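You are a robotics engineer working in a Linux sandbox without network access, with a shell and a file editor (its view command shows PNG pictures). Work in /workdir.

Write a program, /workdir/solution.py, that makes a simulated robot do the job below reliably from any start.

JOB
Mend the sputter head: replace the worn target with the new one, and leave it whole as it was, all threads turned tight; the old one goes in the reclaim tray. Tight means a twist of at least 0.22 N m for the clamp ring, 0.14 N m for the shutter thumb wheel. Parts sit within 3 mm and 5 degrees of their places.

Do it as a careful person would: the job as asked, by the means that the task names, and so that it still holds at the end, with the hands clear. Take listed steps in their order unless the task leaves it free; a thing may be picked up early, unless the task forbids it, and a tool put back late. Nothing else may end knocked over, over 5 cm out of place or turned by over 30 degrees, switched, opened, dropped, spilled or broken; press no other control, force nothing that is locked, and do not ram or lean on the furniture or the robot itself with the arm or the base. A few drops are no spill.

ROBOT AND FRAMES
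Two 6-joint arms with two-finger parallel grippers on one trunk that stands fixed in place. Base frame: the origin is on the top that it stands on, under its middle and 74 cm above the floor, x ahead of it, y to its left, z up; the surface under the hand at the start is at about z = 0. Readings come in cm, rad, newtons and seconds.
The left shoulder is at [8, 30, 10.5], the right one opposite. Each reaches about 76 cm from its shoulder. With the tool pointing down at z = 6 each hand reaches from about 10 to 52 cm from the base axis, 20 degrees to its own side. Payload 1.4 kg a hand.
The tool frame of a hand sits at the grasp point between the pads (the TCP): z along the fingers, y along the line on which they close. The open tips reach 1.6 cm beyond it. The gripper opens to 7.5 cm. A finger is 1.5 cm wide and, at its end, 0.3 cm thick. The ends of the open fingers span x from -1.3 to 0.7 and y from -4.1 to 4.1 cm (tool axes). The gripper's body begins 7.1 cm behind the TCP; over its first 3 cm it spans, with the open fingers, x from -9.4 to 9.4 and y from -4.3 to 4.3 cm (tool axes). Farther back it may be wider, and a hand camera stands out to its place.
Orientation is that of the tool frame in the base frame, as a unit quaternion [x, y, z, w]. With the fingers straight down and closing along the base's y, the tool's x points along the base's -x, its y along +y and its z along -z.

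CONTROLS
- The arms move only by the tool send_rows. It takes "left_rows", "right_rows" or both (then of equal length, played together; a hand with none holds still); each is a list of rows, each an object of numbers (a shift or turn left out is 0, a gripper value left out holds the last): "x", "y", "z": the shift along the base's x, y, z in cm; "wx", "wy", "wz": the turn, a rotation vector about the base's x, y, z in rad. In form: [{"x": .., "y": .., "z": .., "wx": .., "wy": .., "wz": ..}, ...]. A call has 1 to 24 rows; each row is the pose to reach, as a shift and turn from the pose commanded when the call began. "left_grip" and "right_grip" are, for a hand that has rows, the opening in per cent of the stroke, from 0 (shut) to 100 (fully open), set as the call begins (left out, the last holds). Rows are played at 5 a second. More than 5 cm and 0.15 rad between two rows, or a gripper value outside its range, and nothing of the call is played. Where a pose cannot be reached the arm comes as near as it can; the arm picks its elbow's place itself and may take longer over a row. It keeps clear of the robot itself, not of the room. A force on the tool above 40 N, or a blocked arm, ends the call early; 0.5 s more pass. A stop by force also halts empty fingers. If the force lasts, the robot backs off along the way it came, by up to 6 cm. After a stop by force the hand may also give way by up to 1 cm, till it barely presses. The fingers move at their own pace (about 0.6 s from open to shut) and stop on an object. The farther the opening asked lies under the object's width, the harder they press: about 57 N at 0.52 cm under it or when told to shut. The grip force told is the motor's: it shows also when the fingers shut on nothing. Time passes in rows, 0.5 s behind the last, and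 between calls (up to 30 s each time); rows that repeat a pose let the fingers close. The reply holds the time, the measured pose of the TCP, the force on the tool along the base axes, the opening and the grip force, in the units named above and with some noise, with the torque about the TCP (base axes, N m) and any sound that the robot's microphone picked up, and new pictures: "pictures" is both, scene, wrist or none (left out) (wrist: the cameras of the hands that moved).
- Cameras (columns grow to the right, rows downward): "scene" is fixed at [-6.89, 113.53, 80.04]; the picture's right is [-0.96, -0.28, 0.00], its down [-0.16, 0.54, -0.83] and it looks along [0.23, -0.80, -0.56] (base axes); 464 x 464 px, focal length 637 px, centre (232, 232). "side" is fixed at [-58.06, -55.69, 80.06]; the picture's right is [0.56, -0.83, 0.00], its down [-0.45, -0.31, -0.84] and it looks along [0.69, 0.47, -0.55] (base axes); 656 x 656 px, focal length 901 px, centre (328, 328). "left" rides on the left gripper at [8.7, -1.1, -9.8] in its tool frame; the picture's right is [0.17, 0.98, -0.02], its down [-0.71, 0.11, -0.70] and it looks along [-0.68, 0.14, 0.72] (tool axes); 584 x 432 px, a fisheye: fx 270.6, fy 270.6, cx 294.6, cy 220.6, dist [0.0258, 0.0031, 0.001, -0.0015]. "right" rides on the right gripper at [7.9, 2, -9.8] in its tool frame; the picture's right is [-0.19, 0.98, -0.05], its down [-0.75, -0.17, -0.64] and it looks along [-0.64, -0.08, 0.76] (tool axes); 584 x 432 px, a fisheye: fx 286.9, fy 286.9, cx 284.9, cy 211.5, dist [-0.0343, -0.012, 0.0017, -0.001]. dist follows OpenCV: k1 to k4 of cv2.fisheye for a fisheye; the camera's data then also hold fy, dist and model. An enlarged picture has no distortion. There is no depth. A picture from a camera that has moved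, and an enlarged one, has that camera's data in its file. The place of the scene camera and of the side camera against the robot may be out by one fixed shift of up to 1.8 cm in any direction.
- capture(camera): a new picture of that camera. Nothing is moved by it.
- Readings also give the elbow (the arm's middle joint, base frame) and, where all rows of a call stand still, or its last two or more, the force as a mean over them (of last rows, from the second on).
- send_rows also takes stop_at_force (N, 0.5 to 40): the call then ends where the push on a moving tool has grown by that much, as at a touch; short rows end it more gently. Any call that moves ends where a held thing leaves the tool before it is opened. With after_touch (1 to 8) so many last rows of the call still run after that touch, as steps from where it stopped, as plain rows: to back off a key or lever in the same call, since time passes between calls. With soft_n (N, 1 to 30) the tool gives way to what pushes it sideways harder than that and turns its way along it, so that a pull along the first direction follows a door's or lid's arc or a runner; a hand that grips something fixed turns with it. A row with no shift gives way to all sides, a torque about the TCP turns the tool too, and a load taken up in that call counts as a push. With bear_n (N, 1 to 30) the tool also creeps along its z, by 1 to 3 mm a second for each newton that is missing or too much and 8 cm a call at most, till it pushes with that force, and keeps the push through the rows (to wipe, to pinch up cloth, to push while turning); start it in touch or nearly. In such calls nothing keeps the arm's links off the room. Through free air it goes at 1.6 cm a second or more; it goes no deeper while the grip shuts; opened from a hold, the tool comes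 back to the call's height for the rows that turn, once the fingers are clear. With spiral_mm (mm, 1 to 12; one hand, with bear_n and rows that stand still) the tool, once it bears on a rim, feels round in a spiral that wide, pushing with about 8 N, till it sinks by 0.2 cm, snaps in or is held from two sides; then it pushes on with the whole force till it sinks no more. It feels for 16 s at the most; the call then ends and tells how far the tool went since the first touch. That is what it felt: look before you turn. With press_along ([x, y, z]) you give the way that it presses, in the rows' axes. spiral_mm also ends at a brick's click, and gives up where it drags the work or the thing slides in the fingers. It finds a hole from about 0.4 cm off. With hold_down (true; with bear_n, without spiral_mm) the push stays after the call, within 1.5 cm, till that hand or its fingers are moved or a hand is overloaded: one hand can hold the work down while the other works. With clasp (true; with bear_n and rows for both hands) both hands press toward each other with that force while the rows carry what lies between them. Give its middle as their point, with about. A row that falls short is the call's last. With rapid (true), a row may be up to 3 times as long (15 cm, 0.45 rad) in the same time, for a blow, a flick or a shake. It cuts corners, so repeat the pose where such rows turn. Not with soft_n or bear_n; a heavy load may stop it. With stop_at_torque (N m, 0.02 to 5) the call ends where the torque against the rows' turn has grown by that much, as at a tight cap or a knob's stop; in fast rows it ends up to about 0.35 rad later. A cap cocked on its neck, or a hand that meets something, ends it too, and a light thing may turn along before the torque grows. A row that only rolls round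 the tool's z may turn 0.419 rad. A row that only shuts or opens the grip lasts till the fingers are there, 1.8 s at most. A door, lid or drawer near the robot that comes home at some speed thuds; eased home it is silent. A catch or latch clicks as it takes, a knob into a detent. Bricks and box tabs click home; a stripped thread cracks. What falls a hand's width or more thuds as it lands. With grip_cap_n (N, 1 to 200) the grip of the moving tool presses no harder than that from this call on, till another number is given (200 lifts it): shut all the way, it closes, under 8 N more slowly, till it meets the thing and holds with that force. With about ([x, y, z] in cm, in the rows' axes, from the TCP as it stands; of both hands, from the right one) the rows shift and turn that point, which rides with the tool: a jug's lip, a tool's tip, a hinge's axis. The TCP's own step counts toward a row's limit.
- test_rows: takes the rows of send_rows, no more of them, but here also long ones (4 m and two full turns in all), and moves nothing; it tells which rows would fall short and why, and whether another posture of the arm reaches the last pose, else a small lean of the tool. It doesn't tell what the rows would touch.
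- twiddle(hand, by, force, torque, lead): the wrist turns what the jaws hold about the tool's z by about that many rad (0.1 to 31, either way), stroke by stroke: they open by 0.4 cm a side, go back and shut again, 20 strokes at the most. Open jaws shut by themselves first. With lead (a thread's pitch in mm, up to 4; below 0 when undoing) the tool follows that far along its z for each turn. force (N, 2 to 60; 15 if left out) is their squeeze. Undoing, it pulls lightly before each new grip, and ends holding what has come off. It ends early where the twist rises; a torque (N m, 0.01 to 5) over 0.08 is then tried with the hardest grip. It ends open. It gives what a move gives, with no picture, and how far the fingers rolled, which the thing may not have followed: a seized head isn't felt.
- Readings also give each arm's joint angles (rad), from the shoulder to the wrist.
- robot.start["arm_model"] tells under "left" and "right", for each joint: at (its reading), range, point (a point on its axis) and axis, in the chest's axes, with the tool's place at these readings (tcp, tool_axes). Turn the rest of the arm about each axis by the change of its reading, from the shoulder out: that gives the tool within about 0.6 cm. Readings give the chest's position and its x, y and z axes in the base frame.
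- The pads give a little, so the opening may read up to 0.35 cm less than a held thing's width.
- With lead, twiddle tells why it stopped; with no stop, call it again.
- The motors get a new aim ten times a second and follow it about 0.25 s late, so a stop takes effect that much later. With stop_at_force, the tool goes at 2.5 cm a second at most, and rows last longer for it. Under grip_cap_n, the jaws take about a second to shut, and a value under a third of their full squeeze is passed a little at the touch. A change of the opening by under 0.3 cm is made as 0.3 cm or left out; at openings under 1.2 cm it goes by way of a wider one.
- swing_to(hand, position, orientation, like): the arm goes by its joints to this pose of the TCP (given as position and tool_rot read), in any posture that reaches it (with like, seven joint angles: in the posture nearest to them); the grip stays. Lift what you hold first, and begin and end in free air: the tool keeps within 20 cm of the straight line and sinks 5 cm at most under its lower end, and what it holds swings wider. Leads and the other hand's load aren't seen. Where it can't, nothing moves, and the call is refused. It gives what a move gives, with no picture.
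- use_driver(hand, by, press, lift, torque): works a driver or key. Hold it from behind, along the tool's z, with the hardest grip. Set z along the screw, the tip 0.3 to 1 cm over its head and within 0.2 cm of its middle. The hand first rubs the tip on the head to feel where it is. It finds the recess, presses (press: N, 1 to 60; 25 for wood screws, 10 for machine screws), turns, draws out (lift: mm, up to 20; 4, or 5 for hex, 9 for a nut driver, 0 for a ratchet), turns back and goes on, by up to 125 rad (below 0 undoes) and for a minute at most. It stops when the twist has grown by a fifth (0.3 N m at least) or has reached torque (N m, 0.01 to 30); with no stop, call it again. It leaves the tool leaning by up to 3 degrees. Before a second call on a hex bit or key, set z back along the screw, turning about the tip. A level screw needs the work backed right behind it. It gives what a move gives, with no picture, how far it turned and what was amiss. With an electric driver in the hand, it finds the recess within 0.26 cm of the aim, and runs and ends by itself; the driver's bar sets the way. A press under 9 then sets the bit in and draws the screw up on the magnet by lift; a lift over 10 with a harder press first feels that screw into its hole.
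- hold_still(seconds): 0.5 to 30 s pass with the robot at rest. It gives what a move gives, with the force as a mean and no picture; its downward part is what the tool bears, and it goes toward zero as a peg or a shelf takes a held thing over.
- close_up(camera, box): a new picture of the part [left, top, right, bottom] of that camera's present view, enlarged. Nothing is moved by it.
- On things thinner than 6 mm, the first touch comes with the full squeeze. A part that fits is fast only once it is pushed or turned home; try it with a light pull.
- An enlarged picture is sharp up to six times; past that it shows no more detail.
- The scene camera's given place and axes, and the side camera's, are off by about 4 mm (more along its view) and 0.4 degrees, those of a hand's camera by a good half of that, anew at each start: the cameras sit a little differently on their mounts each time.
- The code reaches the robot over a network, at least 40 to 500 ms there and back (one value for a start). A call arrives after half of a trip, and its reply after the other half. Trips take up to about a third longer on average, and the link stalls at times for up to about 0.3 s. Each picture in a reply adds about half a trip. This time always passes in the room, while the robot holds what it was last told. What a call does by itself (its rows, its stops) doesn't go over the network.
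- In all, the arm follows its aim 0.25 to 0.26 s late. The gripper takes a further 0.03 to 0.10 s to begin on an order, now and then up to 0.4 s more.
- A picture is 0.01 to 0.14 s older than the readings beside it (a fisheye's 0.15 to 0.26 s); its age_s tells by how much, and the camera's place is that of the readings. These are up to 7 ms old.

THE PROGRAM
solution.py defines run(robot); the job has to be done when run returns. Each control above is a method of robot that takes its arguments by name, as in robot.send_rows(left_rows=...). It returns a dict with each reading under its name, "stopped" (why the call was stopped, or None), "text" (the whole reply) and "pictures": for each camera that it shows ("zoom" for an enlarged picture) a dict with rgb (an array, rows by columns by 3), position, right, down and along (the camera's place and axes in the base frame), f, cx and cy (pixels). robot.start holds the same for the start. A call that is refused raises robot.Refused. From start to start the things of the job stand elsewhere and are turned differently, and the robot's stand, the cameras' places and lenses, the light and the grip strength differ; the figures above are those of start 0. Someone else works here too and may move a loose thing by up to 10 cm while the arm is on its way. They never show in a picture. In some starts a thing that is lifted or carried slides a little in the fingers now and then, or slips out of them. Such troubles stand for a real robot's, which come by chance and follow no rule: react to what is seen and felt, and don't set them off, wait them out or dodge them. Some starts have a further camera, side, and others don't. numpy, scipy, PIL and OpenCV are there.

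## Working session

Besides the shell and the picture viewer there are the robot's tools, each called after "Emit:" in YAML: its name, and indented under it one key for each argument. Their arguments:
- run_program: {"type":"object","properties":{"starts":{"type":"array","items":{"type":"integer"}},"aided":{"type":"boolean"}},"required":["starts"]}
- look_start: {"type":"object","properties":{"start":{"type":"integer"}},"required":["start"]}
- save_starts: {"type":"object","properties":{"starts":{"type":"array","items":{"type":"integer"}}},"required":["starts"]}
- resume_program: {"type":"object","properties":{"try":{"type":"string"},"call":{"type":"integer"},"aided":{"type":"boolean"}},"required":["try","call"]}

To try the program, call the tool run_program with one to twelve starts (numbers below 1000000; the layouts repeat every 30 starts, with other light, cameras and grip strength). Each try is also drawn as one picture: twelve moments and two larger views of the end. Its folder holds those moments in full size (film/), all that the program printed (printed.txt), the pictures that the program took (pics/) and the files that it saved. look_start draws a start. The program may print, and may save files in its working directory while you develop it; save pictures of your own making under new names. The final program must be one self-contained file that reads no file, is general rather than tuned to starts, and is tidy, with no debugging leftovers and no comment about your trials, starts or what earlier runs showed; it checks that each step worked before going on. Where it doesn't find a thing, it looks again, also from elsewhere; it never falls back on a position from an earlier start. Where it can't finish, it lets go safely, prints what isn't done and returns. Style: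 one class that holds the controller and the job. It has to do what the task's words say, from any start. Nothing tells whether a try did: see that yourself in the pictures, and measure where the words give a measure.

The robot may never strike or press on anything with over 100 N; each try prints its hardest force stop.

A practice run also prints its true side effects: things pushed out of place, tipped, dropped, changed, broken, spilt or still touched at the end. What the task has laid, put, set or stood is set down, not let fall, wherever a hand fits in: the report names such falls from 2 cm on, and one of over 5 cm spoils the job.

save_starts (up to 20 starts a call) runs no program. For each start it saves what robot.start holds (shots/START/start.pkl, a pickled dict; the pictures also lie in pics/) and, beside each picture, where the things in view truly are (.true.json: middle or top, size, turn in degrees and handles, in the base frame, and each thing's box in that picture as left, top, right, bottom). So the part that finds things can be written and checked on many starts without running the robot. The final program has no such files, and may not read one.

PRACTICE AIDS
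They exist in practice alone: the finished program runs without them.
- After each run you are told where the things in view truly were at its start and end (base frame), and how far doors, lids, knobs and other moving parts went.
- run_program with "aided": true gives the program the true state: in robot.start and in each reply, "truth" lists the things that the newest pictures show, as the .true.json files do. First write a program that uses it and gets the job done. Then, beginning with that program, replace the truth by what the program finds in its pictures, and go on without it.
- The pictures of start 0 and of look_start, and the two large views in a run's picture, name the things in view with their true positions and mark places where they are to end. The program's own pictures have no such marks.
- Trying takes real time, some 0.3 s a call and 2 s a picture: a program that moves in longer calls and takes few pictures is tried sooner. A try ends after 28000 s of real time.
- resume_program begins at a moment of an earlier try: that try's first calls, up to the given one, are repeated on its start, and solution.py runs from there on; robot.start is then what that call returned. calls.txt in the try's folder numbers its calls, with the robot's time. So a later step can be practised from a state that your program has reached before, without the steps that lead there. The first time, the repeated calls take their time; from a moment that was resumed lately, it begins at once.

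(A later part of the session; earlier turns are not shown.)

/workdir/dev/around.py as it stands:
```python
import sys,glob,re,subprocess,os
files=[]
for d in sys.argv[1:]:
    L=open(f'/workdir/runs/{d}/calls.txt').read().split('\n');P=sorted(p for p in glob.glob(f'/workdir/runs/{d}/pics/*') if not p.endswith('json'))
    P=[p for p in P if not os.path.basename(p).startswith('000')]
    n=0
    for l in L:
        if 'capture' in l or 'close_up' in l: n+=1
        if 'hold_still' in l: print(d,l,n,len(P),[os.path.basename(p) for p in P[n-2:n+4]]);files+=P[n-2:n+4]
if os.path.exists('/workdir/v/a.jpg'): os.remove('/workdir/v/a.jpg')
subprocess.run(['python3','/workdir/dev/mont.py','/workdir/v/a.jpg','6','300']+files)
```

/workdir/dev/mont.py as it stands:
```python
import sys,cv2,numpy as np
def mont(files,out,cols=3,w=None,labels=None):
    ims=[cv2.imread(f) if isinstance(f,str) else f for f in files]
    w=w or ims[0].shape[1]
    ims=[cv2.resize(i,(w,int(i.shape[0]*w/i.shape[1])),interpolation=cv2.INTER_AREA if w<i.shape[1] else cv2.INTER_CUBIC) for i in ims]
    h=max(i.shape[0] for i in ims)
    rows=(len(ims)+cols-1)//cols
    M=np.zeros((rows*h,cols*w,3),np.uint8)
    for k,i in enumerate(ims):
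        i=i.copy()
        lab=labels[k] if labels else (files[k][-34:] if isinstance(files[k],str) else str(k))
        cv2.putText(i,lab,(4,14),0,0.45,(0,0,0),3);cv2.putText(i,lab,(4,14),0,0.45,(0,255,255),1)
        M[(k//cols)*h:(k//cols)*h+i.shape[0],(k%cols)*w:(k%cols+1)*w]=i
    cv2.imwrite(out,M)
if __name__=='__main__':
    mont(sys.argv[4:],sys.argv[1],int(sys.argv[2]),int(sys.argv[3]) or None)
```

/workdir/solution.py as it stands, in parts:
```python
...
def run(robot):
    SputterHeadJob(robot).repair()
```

Emit:
run_program:
  starts: [1202,5793,18335,44019,77772,130514,256815,399918,480020,555563,701007,933329]

```text
start 1202: the program ran to its end; ended at 818 s after 551 calls; force stops 0; side effects: none; picture: runs/034_start1202/film.png
truly, at the start (base frame, cm): head flange middle [24.4, 10.7, 5.4], turned -78.0 degrees; new target middle [33.9, 37.1, 0.5], turned -32.0 degrees; aperture ring middle [24.4, 10.7, 6.4], turned -78.0 degrees; shutter middle [24.9, 8.5, 8.4], turned -78.0 degrees; friction collar middle [25.7, 4.8, 9.7], turned -78.0 degrees; cathode shield middle [24.4, 10.7, 3.4], turned -78.0 degrees; shutter thumb wheel middle [25.7, 4.7, 10.9], turned -78.0 degrees; spu scrap top [21.3, -9.4, -0.5], turned -129.0 degrees; orange duster middle [40.6, -30.2, 1.2], its own corners [[39.8, -28.1, -0.8], [38.6, -39.0, -0.6], [36.0, -23.6, 0.2], [44.1, -20.3, -0.8]], 18% lying open; spares board middle [32.1, 38.8, -0.5], turned -110.0 degrees; leaflet middle [48.1, 5.1, 11.9], turned -93.0 degrees; reclaim tray middle [21.3, -9.4, 0.3], turned -129.0 degrees; jar lid middle [75.1, -12.6, 8.0], turned -31.0 degrees
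truly, at the end (base frame, cm): head flange middle [24.4, 10.7, 5.4], turned -78.0 degrees; new target middle [24.4, 10.7, 4.5], turned -143.0 degrees; aperture ring middle [24.4, 10.7, 6.4], turned -69.0 degrees; shutter middle [24.9, 8.5, 8.4], turned -78.0 degrees; friction collar middle [25.7, 4.7, 9.7], turned -87.0 degrees; clamp ring middle [24.4, 10.7, 4.4], turned 119.0 degrees; cathode shield middle [24.4, 10.7, 3.4], turned -69.0 degrees; shutter thumb wheel middle [25.7, 4.7, 10.9], turned 95.0 degrees; worn target middle [21.4, -9.4, 0.1], turned -80.0 degrees; spares board middle [32.1, 38.8, -0.5], turned -110.0 degrees; orange duster middle [40.6, -30.2, 1.2], its own corners [[39.8, -28.1, -0.8], [38.6, -39.0, -0.6], [36.0, -23.6, 0.2], [44.1, -20.3, -0.8]], 18% lying open; reclaim tray middle [21.3, -9.4, 0.3], turned -129.0 degrees; leaflet middle [48.1, 5.1, 11.9], turned -93.0 degrees
Setback: stopped in row 16 (left hand): the held thing left the tool; the commanded pose is now the measured one.
Setback: the clamp ring isn't where it was.
The head is whole and tight with its new target; the old one is in the tray.

start 5793: the program ran to its end; ended at 969 s after 616 calls; force stops 0; side effects: none; picture: runs/034_start5793/film.png
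truly, at the start (base frame, cm): head flange middle [17.5, 10.9, 5.9], turned -162.0 degrees; new target middle [19.9, 41.2, 0.6], turned -19.0 degrees; aperture ring middle [17.5, 10.9, 7.1], turned -162.0 degrees; shutter middle [15.1, 10.1, 9.2], turned -162.0 degrees; friction collar middle [11.2, 8.9, 10.6], turned -162.0 degrees; cathode shield middle [17.5, 10.9, 3.8], turned -162.0 degrees; shutter thumb wheel middle [11.1, 8.9, 11.9], turned -162.0 degrees; spu scrap top [16.8, -18.1, -0.5], turned -64.0 degrees; orange duster middle [44.9, -27.8, 1.2], its own corners [[43.6, -26.0, -0.8], [45.3, -36.8, -0.6], [38.8, -22.6, 0.3], [45.8, -17.3, -0.8]], 18% lying open; leaflet middle [49.8, 13.8, 11.6], turned -89.0 degrees; spares board middle [23.1, 36.6, -0.5], turned -89.0 degrees; reclaim tray middle [16.8, -18.1, 0.3], turned -64.0 degrees; code reader book-in key middle [76.1, 20.3, 2.0], slid to -0.0 (shut 0.0, open 0.3); jar lid middle [71.8, 4.3, 7.3], turned 73.0 degrees; sample jar middle [71.8, 4.3, 3.4], turned 73.0 degrees
truly, at the end (base frame, cm): head flange middle [17.5, 10.9, 5.9], turned -163.0 degrees; new target middle [17.5, 10.9, 5.0], turned -147.0 degrees; aperture ring middle [17.5, 10.8, 7.1], turned -160.0 degrees; shutter middle [15.1, 10.1, 9.2], turned -163.0 degrees; friction collar middle [11.1, 9.0, 10.6], turned -168.0 degrees; clamp ring middle [17.5, 10.9, 4.9], turned -37.0 degrees; cathode shield middle [17.5, 10.9, 3.8], turned -160.0 degrees; shutter thumb wheel middle [11.1, 8.9, 11.9], turned -124.0 degrees; worn target middle [17.4, -18.0, 0.2], turned -164.0 degrees; spu scrap top [16.8, -18.1, -0.5], turned -64.0 degrees; spares board middle [23.1, 36.6, -0.5], turned -89.0 degrees; reclaim tray middle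 [16.8, -18.1, 0.3], turned -64.0 degrees; orange duster middle [44.9, -27.8, 1.2], its own corners [[43.6, -26.0, -0.8], [45.3, -36.8, -0.6], [38.8, -22.6, 0.3], [45.8, -17.3, -0.8]], 18% lying open; leaflet middle [49.8, 13.8, 11.6], turned -89.0 degrees
truly, parts that move: code reader book-in key slides from 0 (shut) to 3 (open) mm: -0 at the start, -0 to -0 on the way, -0 at the end
Setback: stopped in row 13 (left hand): the held thing left the tool; the commanded pose is now the measured one.
Setback: stopped in row 10 (left hand): the held thing left the tool; the commanded pose is now the measured one.
Setback: stopped in row 8 (left hand): the held thing left the tool; the commanded pose is now the measured one.
The head is whole and tight with its new target; the old one is in the tray.

start 18335: the program ran to its end; ended at 805 s after 544 calls; force stops 0; side effects: none; picture: runs/034_start18335/film.png
truly, at the start (base frame, cm): head flange middle [28.8, 12.2, 5.8], turned -154.0 degrees; new target middle [35.9, 35.4, 1.1], turned -65.0 degrees; aperture ring middle [28.8, 12.2, 6.8], turned -154.0 degrees; shutter middle [26.7, 11.2, 8.7], turned -154.0 degrees; friction collar middle [23.4, 9.6, 10.0], turned -154.0 degrees; cathode shield middle [28.8, 12.2, 3.8], turned -154.0 degrees; shutter thumb wheel middle [23.4, 9.6, 11.1], turned -154.0 degrees; spu scrap top [17.5, -10.8, 0.0], turned -130.0 degrees; spares board middle [34.9, 39.0, 0.1], turned -125.0 degrees; orange duster middle [22.7, -27.4, 1.8], its own corners [[22.7, -25.1, -0.2], [17.7, -34.9, -0.1], [20.8, -19.5, 0.8], [29.6, -19.4, -0.3]], 18% lying open; jar lid middle [59.7, -16.0, 8.2], turned 9.0 degrees; leaflet middle [47.5, 5.6, 12.4],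 turned -122.0 degrees; sample jar middle [59.7, -16.0, 4.2], turned 9.0 degrees; reclaim tray middle [17.5, -10.8, 0.9], turned -130.0 degrees; sample pouch middle [71.1, -40.5, 0.6]; inbox tray middle [77.0, -44.3, 1.6], turned -33.0 degrees
truly, at the end (base frame, cm): head flange middle [28.7, 12.2, 5.8], turned -154.0 degrees; new target middle [28.8, 12.2, 4.9], turned 129.0 degrees; aperture ring middle [28.7, 12.2, 6.8], turned -160.0 degrees; shutter middle [26.7, 11.2, 8.7], turned -156.0 degrees; friction collar middle [23.3, 9.7, 10.0], turned -166.0 degrees; cathode shield middle [28.7, 12.2, 3.8], turned -160.0 degrees; shutter thumb wheel middle [23.3, 9.7, 11.1], turned 129.0 degrees; worn target middle [17.5, -10.9, 0.7], turned -175.0 degrees; spu scrap top [17.5, -10.8, 0.0], turned -130.0 degrees; orange duster middle [22.7, -27.4, 1.8], its own corners [[22.7, -25.1, -0.2], [17.7, -34.9, -0.1], [20.8, -19.5, 0.8], [29.6, -19.4, -0.3]], 18% lying open; spares board middle [34.9, 39.0, 0.1], turned -125.0 degrees; reclaim tray middle [17.5, -10.8, 0.9], turned -130.0 degrees; leaflet middle [47.5, 5.6, 12.4], turned -122.0 degrees; jar lid middle [59.7, -16.0, 8.2], turned 9.0 degrees
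Setback: stopped in row 10 (left hand): the held thing left the tool; the commanded pose is now the measured one.
Setback: the new target isn't where it was.
The head is whole and tight with its new target; the old one is in the tray.

start 44019: the program ran to its end; ended at 983 s after 552 calls; force stops 0; side effects: none; picture: runs/034_start44019/film.png
truly, at the start (base frame, cm): head flange middle [24.1, 10.8, 5.1], turned -111.0 degrees; new target middle [14.6, 47.4, 0.6], turned -70.0 degrees; aperture ring middle [24.1, 10.8, 6.1], turned -111.0 degrees; shutter middle [23.3, 8.7, 8.0], turned -111.0 degrees; friction collar middle [22.0, 5.3, 9.2], turned -111.0 degrees; cathode shield middle [24.1, 10.8, 3.2], turned -111.0 degrees; shutter thumb wheel middle [22.0, 5.3, 10.4], turned -111.0 degrees; spu scrap top [26.1, -15.9, -0.5], turned -61.0 degrees; leaflet middle [41.8, 20.2, 11.6], turned -78.0 degrees; orange duster middle [46.4, -16.1, 1.3], its own corners [[44.9, -14.4, -0.7], [47.9, -25.0, -0.6], [39.7, -11.6, 0.3], [46.0, -5.5, -0.8]], 18% lying open; reclaim tray middle [26.1, -15.9, 0.4], turned -61.0 degrees; spares board middle [13.1, 46.9, -0.4], turned -57.0 degrees; jar lid middle [66.8, 17.9, 7.2], turned 1.0 degrees; sample jar middle [66.8, 17.9, 3.4], turned 1.0 degrees; code reader book-in key middle [71.2, 35.6, 2.1], slid to -0.0 (shut 0.0, open 0.3)
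truly, at the end (base frame, cm): head flange middle [24.1, 10.8, 5.1], turned -111.0 degrees; new target middle [24.1, 10.7, 4.3], turned 163.0 degrees; aperture ring middle [24.0, 10.8, 6.1], turned -106.0 degrees; shutter middle [23.3, 8.7, 8.0], turned -112.0 degrees; friction collar middle [21.9, 5.3, 9.2], turned -120.0 degrees; cathode shield middle [24.1, 10.8, 3.2], turned -110.0 degrees; shutter thumb wheel middle [21.9, 5.3, 10.4], turned -171.0 degrees; worn target middle [26.5, -16.0, 0.2], turned -125.0 degrees; spu scrap top [26.1, -15.9, -0.5], turned -61.0 degrees; spares board middle [13.1, 46.9, -0.4], turned -57.0 degrees; leaflet middle [41.8, 20.2, 11.6], turned -78.0 degrees; reclaim tray middle [26.1, -15.9, 0.4], turned -61.0 degrees; orange duster middle [46.4, -16.1, 1.3], its own corners [[44.9, -14.4, -0.7], [47.9, -25.0, -0.6], [39.7, -11.6, 0.3], [46.0, -5.5, -0.8]], 18% lying open
truly, parts that move: code reader book-in key slides from 0 (shut) to 3 (open) mm: -0 at the start, -0 to -0 on the way, -0 at the end
Setback: stopped in row 6 (left hand): the held thing left the tool; the commanded pose is now the measured one.
The head is whole and tight with its new target; the old one is in the tray.

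start 77772: the program ran to its end; ended at 996 s after 543 calls; force stops 0; side effects: none; picture: runs/034_start77772/film.png
truly, at the start (base frame, cm): head flange middle [22.7, 11.3, 5.1], turned -45.0 degrees; new target middle [28.2, 45.4, 0.7], turned -120.0 degrees; aperture ring middle [22.7, 11.3, 6.1], turned -45.0 degrees; shutter middle [24.2, 9.8, 7.9], turned -45.0 degrees; friction collar middle [26.8, 7.3, 9.2], turned -45.0 degrees; cathode shield middle [22.7, 11.3, 3.3], turned -45.0 degrees; shutter thumb wheel middle [26.8, 7.2, 10.3], turned -45.0 degrees; spu scrap top [17.8, -12.9, -0.4], turned -115.0 degrees; leaflet middle [48.8, 24.9, 12.2], turned -102.0 degrees; orange duster middle [38.4, -20.9, 1.4], its own corners [[37.5, -18.9, -0.6], [36.8, -29.8, -0.5], [33.6, -14.5, 0.4], [41.5, -10.9, -0.6]], 18% lying open; spares board middle [30.0, 46.4, -0.3], turned -113.0 degrees; reclaim tray middle [17.8, -12.9, 0.4], turned -115.0 degrees; code reader book-in key middle [79.2, 19.3, 2.2], slid to -0.0 (shut 0.0, open 0.3); jar lid middle [71.8, -2.0, 7.3], turned 62.0 degrees; sample jar middle [71.8, -2.0, 3.5], turned 62.0 degrees
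truly, at the end (base frame, cm): head flange middle [22.7, 11.3, 5.1], turned -47.0 degrees; new target middle [22.7, 11.3, 4.3], turned 149.0 degrees; aperture ring middle [22.6, 11.2, 6.1], turned -30.0 degrees; shutter middle [24.2, 9.7, 7.9], turned -47.0 degrees; friction collar middle [26.6, 7.1, 9.2], turned -51.0 degrees; clamp ring middle [22.7, 11.3, 4.2], turned 123.0 degrees; cathode shield middle [22.7, 11.3, 3.3], turned -32.0 degrees; shutter thumb wheel middle [26.6, 7.1, 10.3], turned -163.0 degrees; spu scrap top [17.8, -12.9, -0.4], turned -115.0 degrees; spares board middle [30.0, 46.4, -0.3], turned -113.0 degrees; orange duster middle [38.4, -20.9, 1.4], its own corners [[37.5, -18.9, -0.6], [36.8, -29.8, -0.5], [33.6, -14.5, 0.4], [41.5, -10.9, -0.6]], 18% lying open; leaflet middle [48.8, 24.9, 12.2], turned -102.0 degrees; reclaim tray middle [17.8, -12.9, 0.4], turned -115.0 degrees
truly, parts that move: code reader book-in key slides from 0 (shut) to 3 (open) mm: -0 at the start, -0 to -0 on the way, -0 at the end
Setback: the clamp ring isn't where it was.
The head is whole and tight with its new target; the old one is in the tray.

start 130514: the program ran to its end; ended at 841 s after 584 calls; force stops 0; side effects: none; picture: runs/034_start130514/film.png
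truly, at the start (base frame, cm): head flange middle [36.6, -25.9, 5.2], turned -78.0 degrees; new target middle [12.9, -9.4, 0.5], turned 124.0 degrees; aperture ring middle [36.6, -25.9, 6.2], turned -78.0 degrees; shutter middle [37.1, -28.1, 8.1], turned -78.0 degrees; friction collar middle [37.8, -31.7, 9.4], turned -78.0 degrees; cathode shield middle [36.6, -25.9, 3.3], turned -78.0 degrees; shutter thumb wheel middle [37.8, -31.8, 10.6], turned -78.0 degrees; spu scrap top [58.9, -32.9, -0.5], turned -1.0 degrees; code reader book-in key middle [58.1, 31.0, 2.0], slid to -0.0 (shut 0.0, open 0.3); reclaim tray middle [58.9, -32.9, 0.3], turned -1.0 degrees; code reader book-out key middle [62.3, 37.7, 2.0], slid to -0.0 (shut 0.0, open 0.3); code reader cord middle [34.8, 58.0, 6.1]; leaflet middle [38.4, 1.1, 11.9], turned -26.0 degrees; code reader plug middle [33.1, 59.5, 19.1], turned 58.0 degrees; jar lid middle [74.8, 17.0, 7.2], turned 88.0 degrees; sample jar middle [74.8, 17.0, 3.3], turned 88.0 degrees
truly, at the end (base frame, cm): head flange middle [36.6, -25.9, 5.2], turned -78.0 degrees; new target middle [36.6, -25.9, 4.4], turned -2.0 degrees; aperture ring middle [36.6, -25.9, 6.2], turned -85.0 degrees; shutter middle [37.1, -28.1, 8.1], turned -79.0 degrees; friction collar middle [37.8, -31.8, 9.4], turned -85.0 degrees; cathode shield middle [36.6, -25.9, 3.3], turned -84.0 degrees; shutter thumb wheel middle [37.8, -31.8, 10.6], turned -161.0 degrees; worn target middle [58.5, -32.8, 0.1], turned -93.0 degrees; spu scrap top [58.9, -32.9, -0.5], turned -1.0 degrees; code reader plug middle [33.1, 59.5, 19.1], turned 58.0 degrees; code reader cord middle [34.8, 58.0, 6.1]; spares board middle [11.5, -4.7, -0.5], turned -5.0 degrees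; code reader book-in key middle [58.1, 31.0, 2.0], slid to -0.0 (shut 0.0, open 0.3); reclaim tray middle [58.9, -32.9, 0.3], turned -1.0 degrees; leaflet middle [38.4, 1.1, 11.9], turned -26.0 degrees; code reader book-out key middle [62.3, 37.7, 2.0], slid to -0.0 (shut 0.0, open 0.3)
truly, parts that move: code reader book-in key slides from 0 (shut) to 3 (open) mm: -0 at the start, -0 to -0 on the way, -0 at the end; code reader book-out key slides from 0 (shut) to 3 (open) mm: -0 at the start, -0 to -0 on the way, -0 at the end
Setback: stopped in row 11 (right hand): the held thing left the tool; the commanded pose is now the measured one.
The head is whole and tight with its new target; the old one is in the tray.

start 256815: the program ran to its end; ended at 855 s after 566 calls; force stops 0; side effects: none; picture: runs/034_start256815/film.png
truly, at the start (base frame, cm): head flange middle [21.4, -4.0, 6.2], turned -162.0 degrees; new target middle [14.7, 18.9, 0.5], turned 83.0 degrees; aperture ring middle [21.4, -4.0, 7.3], turned -162.0 degrees; shutter middle [19.1, -4.7, 9.2], turned -162.0 degrees; friction collar middle [15.4, -5.9, 10.6], turned -162.0 degrees; cathode shield middle [21.4, -4.0, 4.2], turned -162.0 degrees; shutter thumb wheel middle [15.4, -5.9, 11.8], turned -162.0 degrees; spu scrap top [36.2, -27.9, 0.2], turned -46.0 degrees; reclaim tray middle [36.2, -27.9, 1.0], turned -46.0 degrees; orange duster middle [55.0, -39.7, 1.9], its own corners [[53.4, -38.1, -0.1], [56.9, -48.5, 0.1], [48.1, -35.6, 1.0], [54.0, -29.2, -0.1]], 18% lying open; spares board middle [21.4, 23.9, 0.2], turned -31.0 degrees; leaflet middle [52.7, -4.0, 12.1], turned -79.0 degrees; code reader book-in key middle [77.3, 13.1, 2.7],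 slid to -0.0 (shut 0.0, open 0.3); code reader cord middle [79.9, 48.7, 6.8]
truly, at the end (base frame, cm): head flange middle [21.3, -4.0, 6.2], turned -162.0 degrees; new target middle [21.4, -4.0, 5.3], turned 34.0 degrees; aperture ring middle [21.3, -4.0, 7.3], turned -167.0 degrees; shutter middle [19.1, -4.8, 9.3], turned -164.0 degrees; friction collar middle [15.3, -5.9, 10.6], turned -157.0 degrees; cathode shield middle [21.3, -4.0, 4.2], turned -167.0 degrees; shutter thumb wheel middle [15.4, -5.9, 11.8], turned -117.0 degrees; worn target middle [36.2, -28.0, 0.8], turned 146.0 degrees; spu scrap top [36.2, -27.9, 0.2], turned -46.0 degrees; reclaim tray middle [36.2, -27.9, 1.0], turned -46.0 degrees; spares board middle [21.4, 23.9, 0.2], turned -31.0 degrees; orange duster middle [55.0, -39.7, 1.9], its own corners [[53.4, -38.1, -0.1], [56.9, -48.5, 0.1], [48.1, -35.6, 1.0], [54.0, -29.2, -0.1]], 18% lying open; leaflet middle [52.7, -4.0, 12.1], turned -79.0 degrees
truly, parts that move: code reader book-in key slides from 0 (shut) to 3 (open) mm: -0 at the start, -0 to -0 on the way, -0 at the end
The head is whole and tight with its new target; the old one is in the tray.

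start 399918: the program ran to its end; ended at 761 s after 520 calls; force stops 0; side effects: none; picture: runs/034_start399918/film.png
truly, at the start (base frame, cm): head flange middle [37.5, -27.2, 6.4], turned 4.0 degrees; new target middle [12.1, -11.3, 0.4], turned 160.0 degrees; aperture ring middle [37.5, -27.2, 7.5], turned 4.0 degrees; shutter middle [40.0, -27.1, 9.6], turned 4.0 degrees; friction collar middle [43.9, -26.8, 11.0], turned 5.0 degrees; cathode shield middle [37.5, -27.2, 4.3], turned 4.0 degrees; shutter thumb wheel middle [44.0, -26.7, 12.2], turned 4.0 degrees; spu scrap top [53.2, -36.5, 0.2], turned -23.0 degrees; reclaim tray middle [53.2, -36.5, 1.0], turned -23.0 degrees; code reader book-in key middle [60.8, 28.9, 2.7], slid to -0.0 (shut 0.0, open 0.3); code reader cord middle [38.3, 56.7, 6.8]; code reader book-out key middle [65.2, 35.6, 2.7], slid to -0.0 (shut 0.0, open 0.3); leaflet middle [48.9, 1.4, 12.1], turned -30.0 degrees; spares board middle [14.4, -4.0, 0.2], turned 143.0 degrees; orange duster middle [80.6, -24.9, 1.9], its own corners [[78.4, -24.8, -0.1], [88.1, -30.0, 0.0], [72.8, -26.6, 0.9], [72.8, -17.8, -0.1]], 18% lying open; tag cassette middle [80.1, 41.3, 1.5], turned -124.0 degrees
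truly, at the end (base frame, cm): head flange middle [37.5, -27.2, 6.4], turned 4.0 degrees; new target middle [37.5, -27.2, 5.5], turned 104.0 degrees; aperture ring middle [37.4, -27.2, 7.5], turned 3.0 degrees; shutter middle [39.9, -27.0, 9.6], turned 3.0 degrees; friction collar middle [44.0, -26.8, 11.0], turned 2.0 degrees; cathode shield middle [37.5, -27.2, 4.3], turned 4.0 degrees; shutter thumb wheel middle [44.0, -26.8, 12.2], turned 95.0 degrees; worn target middle [53.1, -36.5, 0.8], turned -10.0 degrees; spu scrap top [53.2, -36.5, 0.2], turned -23.0 degrees; reclaim tray middle [53.2, -36.5, 1.0], turned -23.0 degrees; spares board middle [14.4, -4.0, 0.2], turned 143.0 degrees; code reader book-in key middle [60.8, 28.9, 2.7], slid to -0.0 (shut 0.0, open 0.3); leaflet middle [48.9, 1.4, 12.1], turned -30.0 degrees
truly, parts that move: code reader book-in key slides from 0 (shut) to 3 (open) mm: -0 at the start, -0 to -0 on the way, -0 at the end; code reader book-out key slides from 0 (shut) to 3 (open) mm: -0 at the start, -0 to -0 on the way, -0 at the end
Setback: the shield sits askew.
The head is whole and tight with its new target; the old one is in the tray.

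start 480020: the program ran to its end; ended at 763 s after 496 calls; force stops 0; side effects: none; picture: runs/034_start480020/film.png
truly, at the start (base frame, cm): head flange middle [26.0, 11.0, 5.4], turned -100.0 degrees; new target middle [32.9, 39.3, 0.8], turned 75.0 degrees; aperture ring middle [26.0, 11.0, 6.4], turned -100.0 degrees; shutter middle [25.7, 8.8, 8.2], turned -100.0 degrees; friction collar middle [25.0, 5.3, 9.5], turned -100.0 degrees; cathode shield middle [26.0, 11.0, 3.5], turned -100.0 degrees; shutter thumb wheel middle [25.0, 5.2, 10.6], turned -100.0 degrees; spu scrap top [23.2, -9.0, -0.2], turned -92.0 degrees; orange duster middle [38.7, -23.4, 1.5], its own corners [[37.9, -21.3, -0.5], [36.8, -32.2, -0.3], [34.1, -16.8, 0.5], [42.1, -13.4, -0.5]], 18% lying open; spares board middle [32.8, 42.8, -0.2], turned -95.0 degrees; leaflet middle [47.6, 7.7, 11.9], turned -101.0 degrees; reclaim tray middle [23.2, -9.0, 0.6], turned -92.0 degrees; jar lid middle [68.9, -9.9, 8.3], turned 35.0 degrees; sample jar middle [68.9, -9.9, 4.0], turned 35.0 degrees; code reader book-in key middle [80.7, 15.6, 2.3], slid to -0.0 (shut 0.0, open 0.3)
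truly, at the end (base frame, cm): head flange middle [26.0, 11.0, 5.4], turned -100.0 degrees; new target middle [26.1, 11.1, 4.6], turned 29.0 degrees; aperture ring middle [26.1, 11.0, 6.4], turned -101.0 degrees; shutter middle [25.7, 8.8, 8.2], turned -101.0 degrees; friction collar middle [24.9, 5.3, 9.5], turned -101.0 degrees; clamp ring middle [26.0, 11.0, 4.5], turned 165.0 degrees; cathode shield middle [26.0, 11.0, 3.5], turned -101.0 degrees; shutter thumb wheel middle [25.0, 5.2, 10.6], turned -55.0 degrees; worn target middle [23.2, -8.8, 0.4], turned -144.0 degrees; spu scrap top [23.2, -9.0, -0.2], turned -92.0 degrees; spares board middle [32.8, 42.8, -0.2], turned -95.0 degrees; orange duster middle [38.7, -23.4, 1.5], its own corners [[37.9, -21.3, -0.5], [36.8, -32.2, -0.3], [34.1, -16.8, 0.5], [42.1, -13.4, -0.5]], 18% lying open; reclaim tray middle [23.2, -9.0, 0.6], turned -92.0 degrees; leaflet middle [47.6, 7.7, 11.9], turned -101.0 degrees
truly, parts that move: code reader book-in key slides from 0 (shut) to 3 (open) mm: -0 at the start, -0 to -0 on the way, -0 at the end
The head is whole and tight with its new target; the old one is in the tray.

start 555563: the program ran to its end; ended at 821 s after 526 calls; force stops 0; side effects: none; picture: runs/034_start555563/film.png
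truly, at the start (base frame, cm): head flange middle [17.9, 10.3, 6.2], turned -98.0 degrees; new target middle [23.8, 34.2, 1.2], turned -69.0 degrees; aperture ring middle [17.9, 10.3, 7.3], turned -98.0 degrees; shutter middle [17.6, 7.9, 9.3], turned -98.0 degrees; friction collar middle [17.0, 4.0, 10.7], turned -98.0 degrees; cathode shield middle [17.9, 10.3, 4.2], turned -98.0 degrees; shutter thumb wheel middle [17.0, 3.9, 11.9], turned -98.0 degrees; spu scrap top [27.5, -16.3, 0.1], turned -107.0 degrees; orange duster middle [38.9, -35.6, 1.8], its own corners [[37.9, -33.6, -0.2], [37.6, -44.5, 0.0], [33.7, -29.4, 0.9], [41.6, -25.4, -0.2]], 18% lying open; reclaim tray middle [27.5, -16.3, 0.9], turned -107.0 degrees; spares board middle [20.3, 33.0, 0.1], turned -114.0 degrees; leaflet middle [48.1, -2.6, 12.1], turned -96.0 degrees; jar lid middle [66.3, -19.8, 8.1], turned 38.0 degrees; sample jar middle [66.3, -19.8, 4.1], turned 38.0 degrees
truly, at the end (base frame, cm): head flange middle [17.9, 10.3, 6.2], turned -98.0 degrees; new target middle [17.9, 10.3, 5.3], turned -142.0 degrees; aperture ring middle [17.9, 10.3, 7.3], turned -99.0 degrees; shutter middle [17.6, 7.9, 9.3], turned -99.0 degrees; friction collar middle [16.9, 4.0, 10.7], turned -101.0 degrees; cathode shield middle [17.9, 10.3, 4.2], turned -99.0 degrees; shutter thumb wheel middle [17.0, 3.9, 11.9], turned 143.0 degrees; worn target middle [26.9, -15.5, 0.8], turned -120.0 degrees; spu scrap top [27.5, -16.3, 0.1], turned -107.0 degrees; spares board middle [20.3, 33.0, 0.1], turned -114.0 degrees; orange duster middle [38.9, -35.6, 1.8], its own corners [[37.9, -33.6, -0.2], [37.6, -44.5, 0.0], [33.7, -29.4, 0.9], [41.6, -25.4, -0.2]], 18% lying open; reclaim tray middle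 [27.5, -16.3, 0.9], turned -107.0 degrees; leaflet middle [48.1, -2.6, 12.1], turned -96.0 degrees
The head is whole and tight with its new target; the old one is in the tray.

start 701007: the program ran to its end; ended at 791 s after 510 calls; force stops 0; side effects: none; picture: runs/034_start701007/film.png
truly, at the start (base frame, cm): head flange middle [26.1, 6.5, 5.5], turned -97.0 degrees; new target middle [27.6, 37.5, 0.6], turned 159.0 degrees; aperture ring middle [26.1, 6.5, 6.5], turned -97.0 degrees; shutter middle [25.8, 4.2, 8.5], turned -97.0 degrees; friction collar middle [25.3, 0.4, 9.8], turned -97.0 degrees; cathode shield middle [26.1, 6.5, 3.5], turned -97.0 degrees; shutter thumb wheel middle [25.3, 0.3, 11.0], turned -97.0 degrees; spu scrap top [24.0, -13.3, -0.4], turned -63.0 degrees; orange duster middle [37.0, -30.4, 1.3], its own corners [[36.1, -28.3, -0.7], [35.2, -39.2, -0.5], [32.3, -23.8, 0.3], [40.3, -20.3, -0.7]], 18% lying open; spares board middle [27.9, 39.5, -0.4], turned -101.0 degrees; leaflet middle [50.1, 11.3, 11.5], turned -94.0 degrees; reclaim tray middle [24.0, -13.3, 0.4], turned -63.0 degrees; jar lid middle [74.5, -8.7, 7.2], turned -12.0 degrees; sample jar middle [74.5, -8.7, 3.4], turned -12.0 degrees; code reader book-in key middle [78.5, 9.2, 2.1], slid to -0.0 (shut 0.0, open 0.3)
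truly, at the end (base frame, cm): head flange middle [26.1, 6.5, 5.5], turned -97.0 degrees; new target middle [26.0, 6.5, 4.6], turned 112.0 degrees; aperture ring middle [26.1, 6.5, 6.5], turned -128.0 degrees; shutter middle [25.8, 4.2, 8.5], turned -98.0 degrees; friction collar middle [25.2, 0.3, 9.8], turned -105.0 degrees; cathode shield middle [26.1, 6.5, 3.5], turned -128.0 degrees; shutter thumb wheel middle [25.3, 0.3, 11.0], turned -7.0 degrees; worn target middle [23.8, -13.0, 0.2], turned -140.0 degrees; spu scrap top [24.0, -13.3, -0.4], turned -63.0 degrees; spares board middle [27.9, 39.5, -0.4], turned -101.0 degrees; orange duster middle [37.0, -30.4, 1.3], its own corners [[36.1, -28.3, -0.7], [35.2, -39.2, -0.5], [32.3, -23.8, 0.3], [40.3, -20.3, -0.7]], 18% lying open; reclaim tray middle [24.0, -13.3, 0.4], turned -63.0 degrees; leaflet middle [50.1, 11.3, 11.5], turned -94.0 degrees
truly, parts that move: code reader book-in key slides from 0 (shut) to 3 (open) mm: -0 at the start, -0 to -0 on the way, -0 at the end
Setback: the shutter isn't where it was.
Setback: stopped in row 16 (left hand): the held thing left the tool; the commanded pose is now the measured one.
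The head is whole and tight with its new target; the old one is in the tray.

start 933329: the program ran to its end; ended at 866 s after 548 calls; force stops 0; side effects: none; picture: runs/034_start933329/film.png
truly, at the start (base frame, cm): head flange middle [23.9, 12.6, 5.9], turned -120.0 degrees; new target middle [36.8, 45.4, 0.4], turned 32.0 degrees; aperture ring middle [23.9, 12.6, 7.0], turned -120.0 degrees; shutter middle [22.7, 10.5, 9.0], turned -120.0 degrees; friction collar middle [20.7, 7.0, 10.5], turned -120.0 degrees; cathode shield middle [23.9, 12.6, 3.8], turned -120.0 degrees; shutter thumb wheel middle [20.7, 6.9, 11.7], turned -120.0 degrees; spu scrap top [16.4, -15.2, -0.4], turned -130.0 degrees; orange duster middle [39.2, -26.8, 1.3], its own corners [[38.3, -24.8, -0.7], [37.6, -35.7, -0.5], [34.4, -20.4, 0.4], [42.3, -16.7, -0.7]], 18% lying open; spares board middle [29.4, 45.9, -0.4], turned 128.0 degrees; leaflet middle [47.8, 8.2, 11.5], turned -84.0 degrees; reclaim tray middle [16.4, -15.2, 0.4], turned -130.0 degrees; jar lid middle [71.0, -10.7, 7.6], turned -19.0 degrees; sample jar middle [71.0, -10.7, 3.6], turned -19.0 degrees
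truly, at the end (base frame, cm): head flange middle [23.9, 12.6, 5.9], turned -120.0 degrees; new target middle [23.9, 12.6, 5.0], turned -39.0 degrees; aperture ring middle [23.9, 12.6, 7.0], turned -124.0 degrees; shutter middle [22.7, 10.4, 9.1], turned -121.0 degrees; friction collar middle [20.6, 6.9, 10.5], turned -116.0 degrees; cathode shield middle [23.9, 12.6, 3.8], turned -124.0 degrees; shutter thumb wheel middle [20.7, 6.9, 11.7], turned 118.0 degrees; worn target middle [16.3, -15.6, 0.3], turned -155.0 degrees; spu scrap top [16.4, -15.2, -0.4], turned -130.0 degrees; spares board middle [29.4, 45.9, -0.4], turned 128.0 degrees; orange duster middle [39.2, -26.8, 1.3], its own corners [[38.3, -24.8, -0.7], [37.6, -35.7, -0.5], [34.4, -20.4, 0.4], [42.3, -16.7, -0.7]], 18% lying open; reclaim tray middle [16.4, -15.2, 0.4], turned -130.0 degrees; leaflet middle [47.8, 8.2, 11.5], turned -84.0 degrees
Setback: the fingers missed the thumb wheel.
The head is whole and tight with its new target; the old one is in the tray.
```

```bash
cd /workdir && python3 dev/around.py 034_start399918 034_start933329; cp v/a.jpg v/b.jpg; python3 - <<'EOF'
import glob,os,subprocess
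P=sorted(glob.glob('/workdir/runs/034_start77772/pics/*.png'))
L=[p for p in P if p.endswith(('left.png','right.png')) and 200<int(os.path.basename(p)[:3])]
F=sorted(glob.glob('/workdir/runs/034_start77772/film/*.png'))
print(L,F[-1])
os.remove('/workdir/v/a.jpg')
subprocess.run(['python3','/workdir/dev/mont.py','/workdir/v/a.jpg','3','420']+[L[1],L[-1],F[-1]])
EOF
cmp solution.py runs/034_start1202/solution.py && echo same
```

```text
034_start399918 355 541.0 s hold_still 82 113 ['395_zoom.png', '396_zoom.png', '401_zoom.png', '403_right.png', '404_zoom.png', '406_right.png']
034_start933329 447 717.8 s hold_still 102 119 ['486_zoom.png', '489_zoom.png', '498_zoom.png', '500_left.png', '501_zoom.png', '504_zoom.png']
['/workdir/runs/034_start77772/pics/268_left.png', '/workdir/runs/034_start77772/pics/277_left.png', '/workdir/runs/034_start77772/pics/317_left.png'] /workdir/runs/034_start77772/film/11_996s.png
same
```

View /workdir/v/a.jpg

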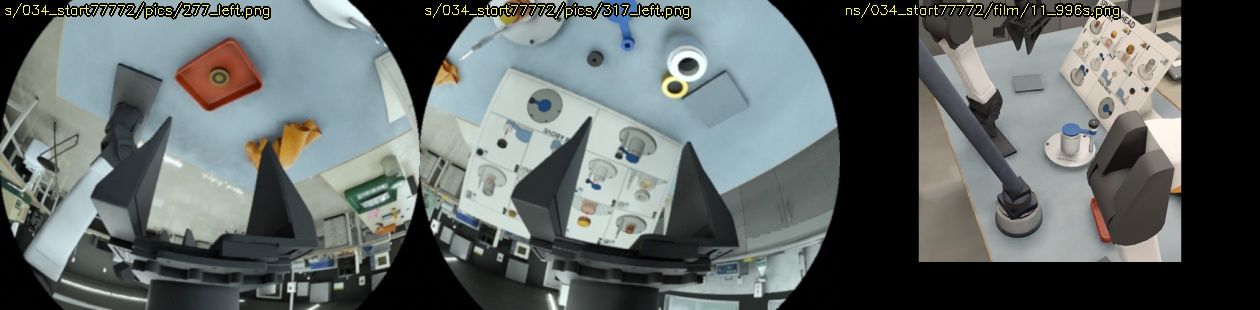

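View /workdir/v/b.jpg

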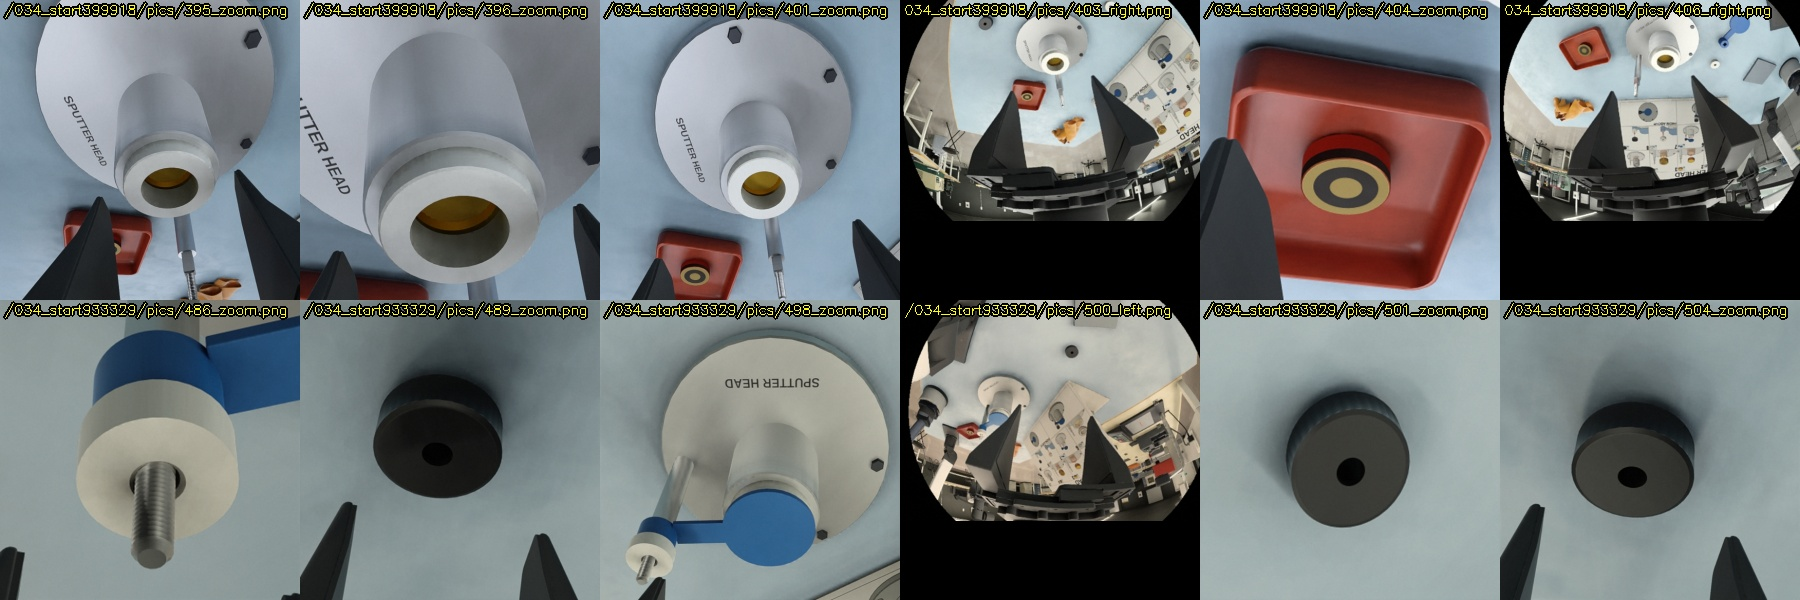

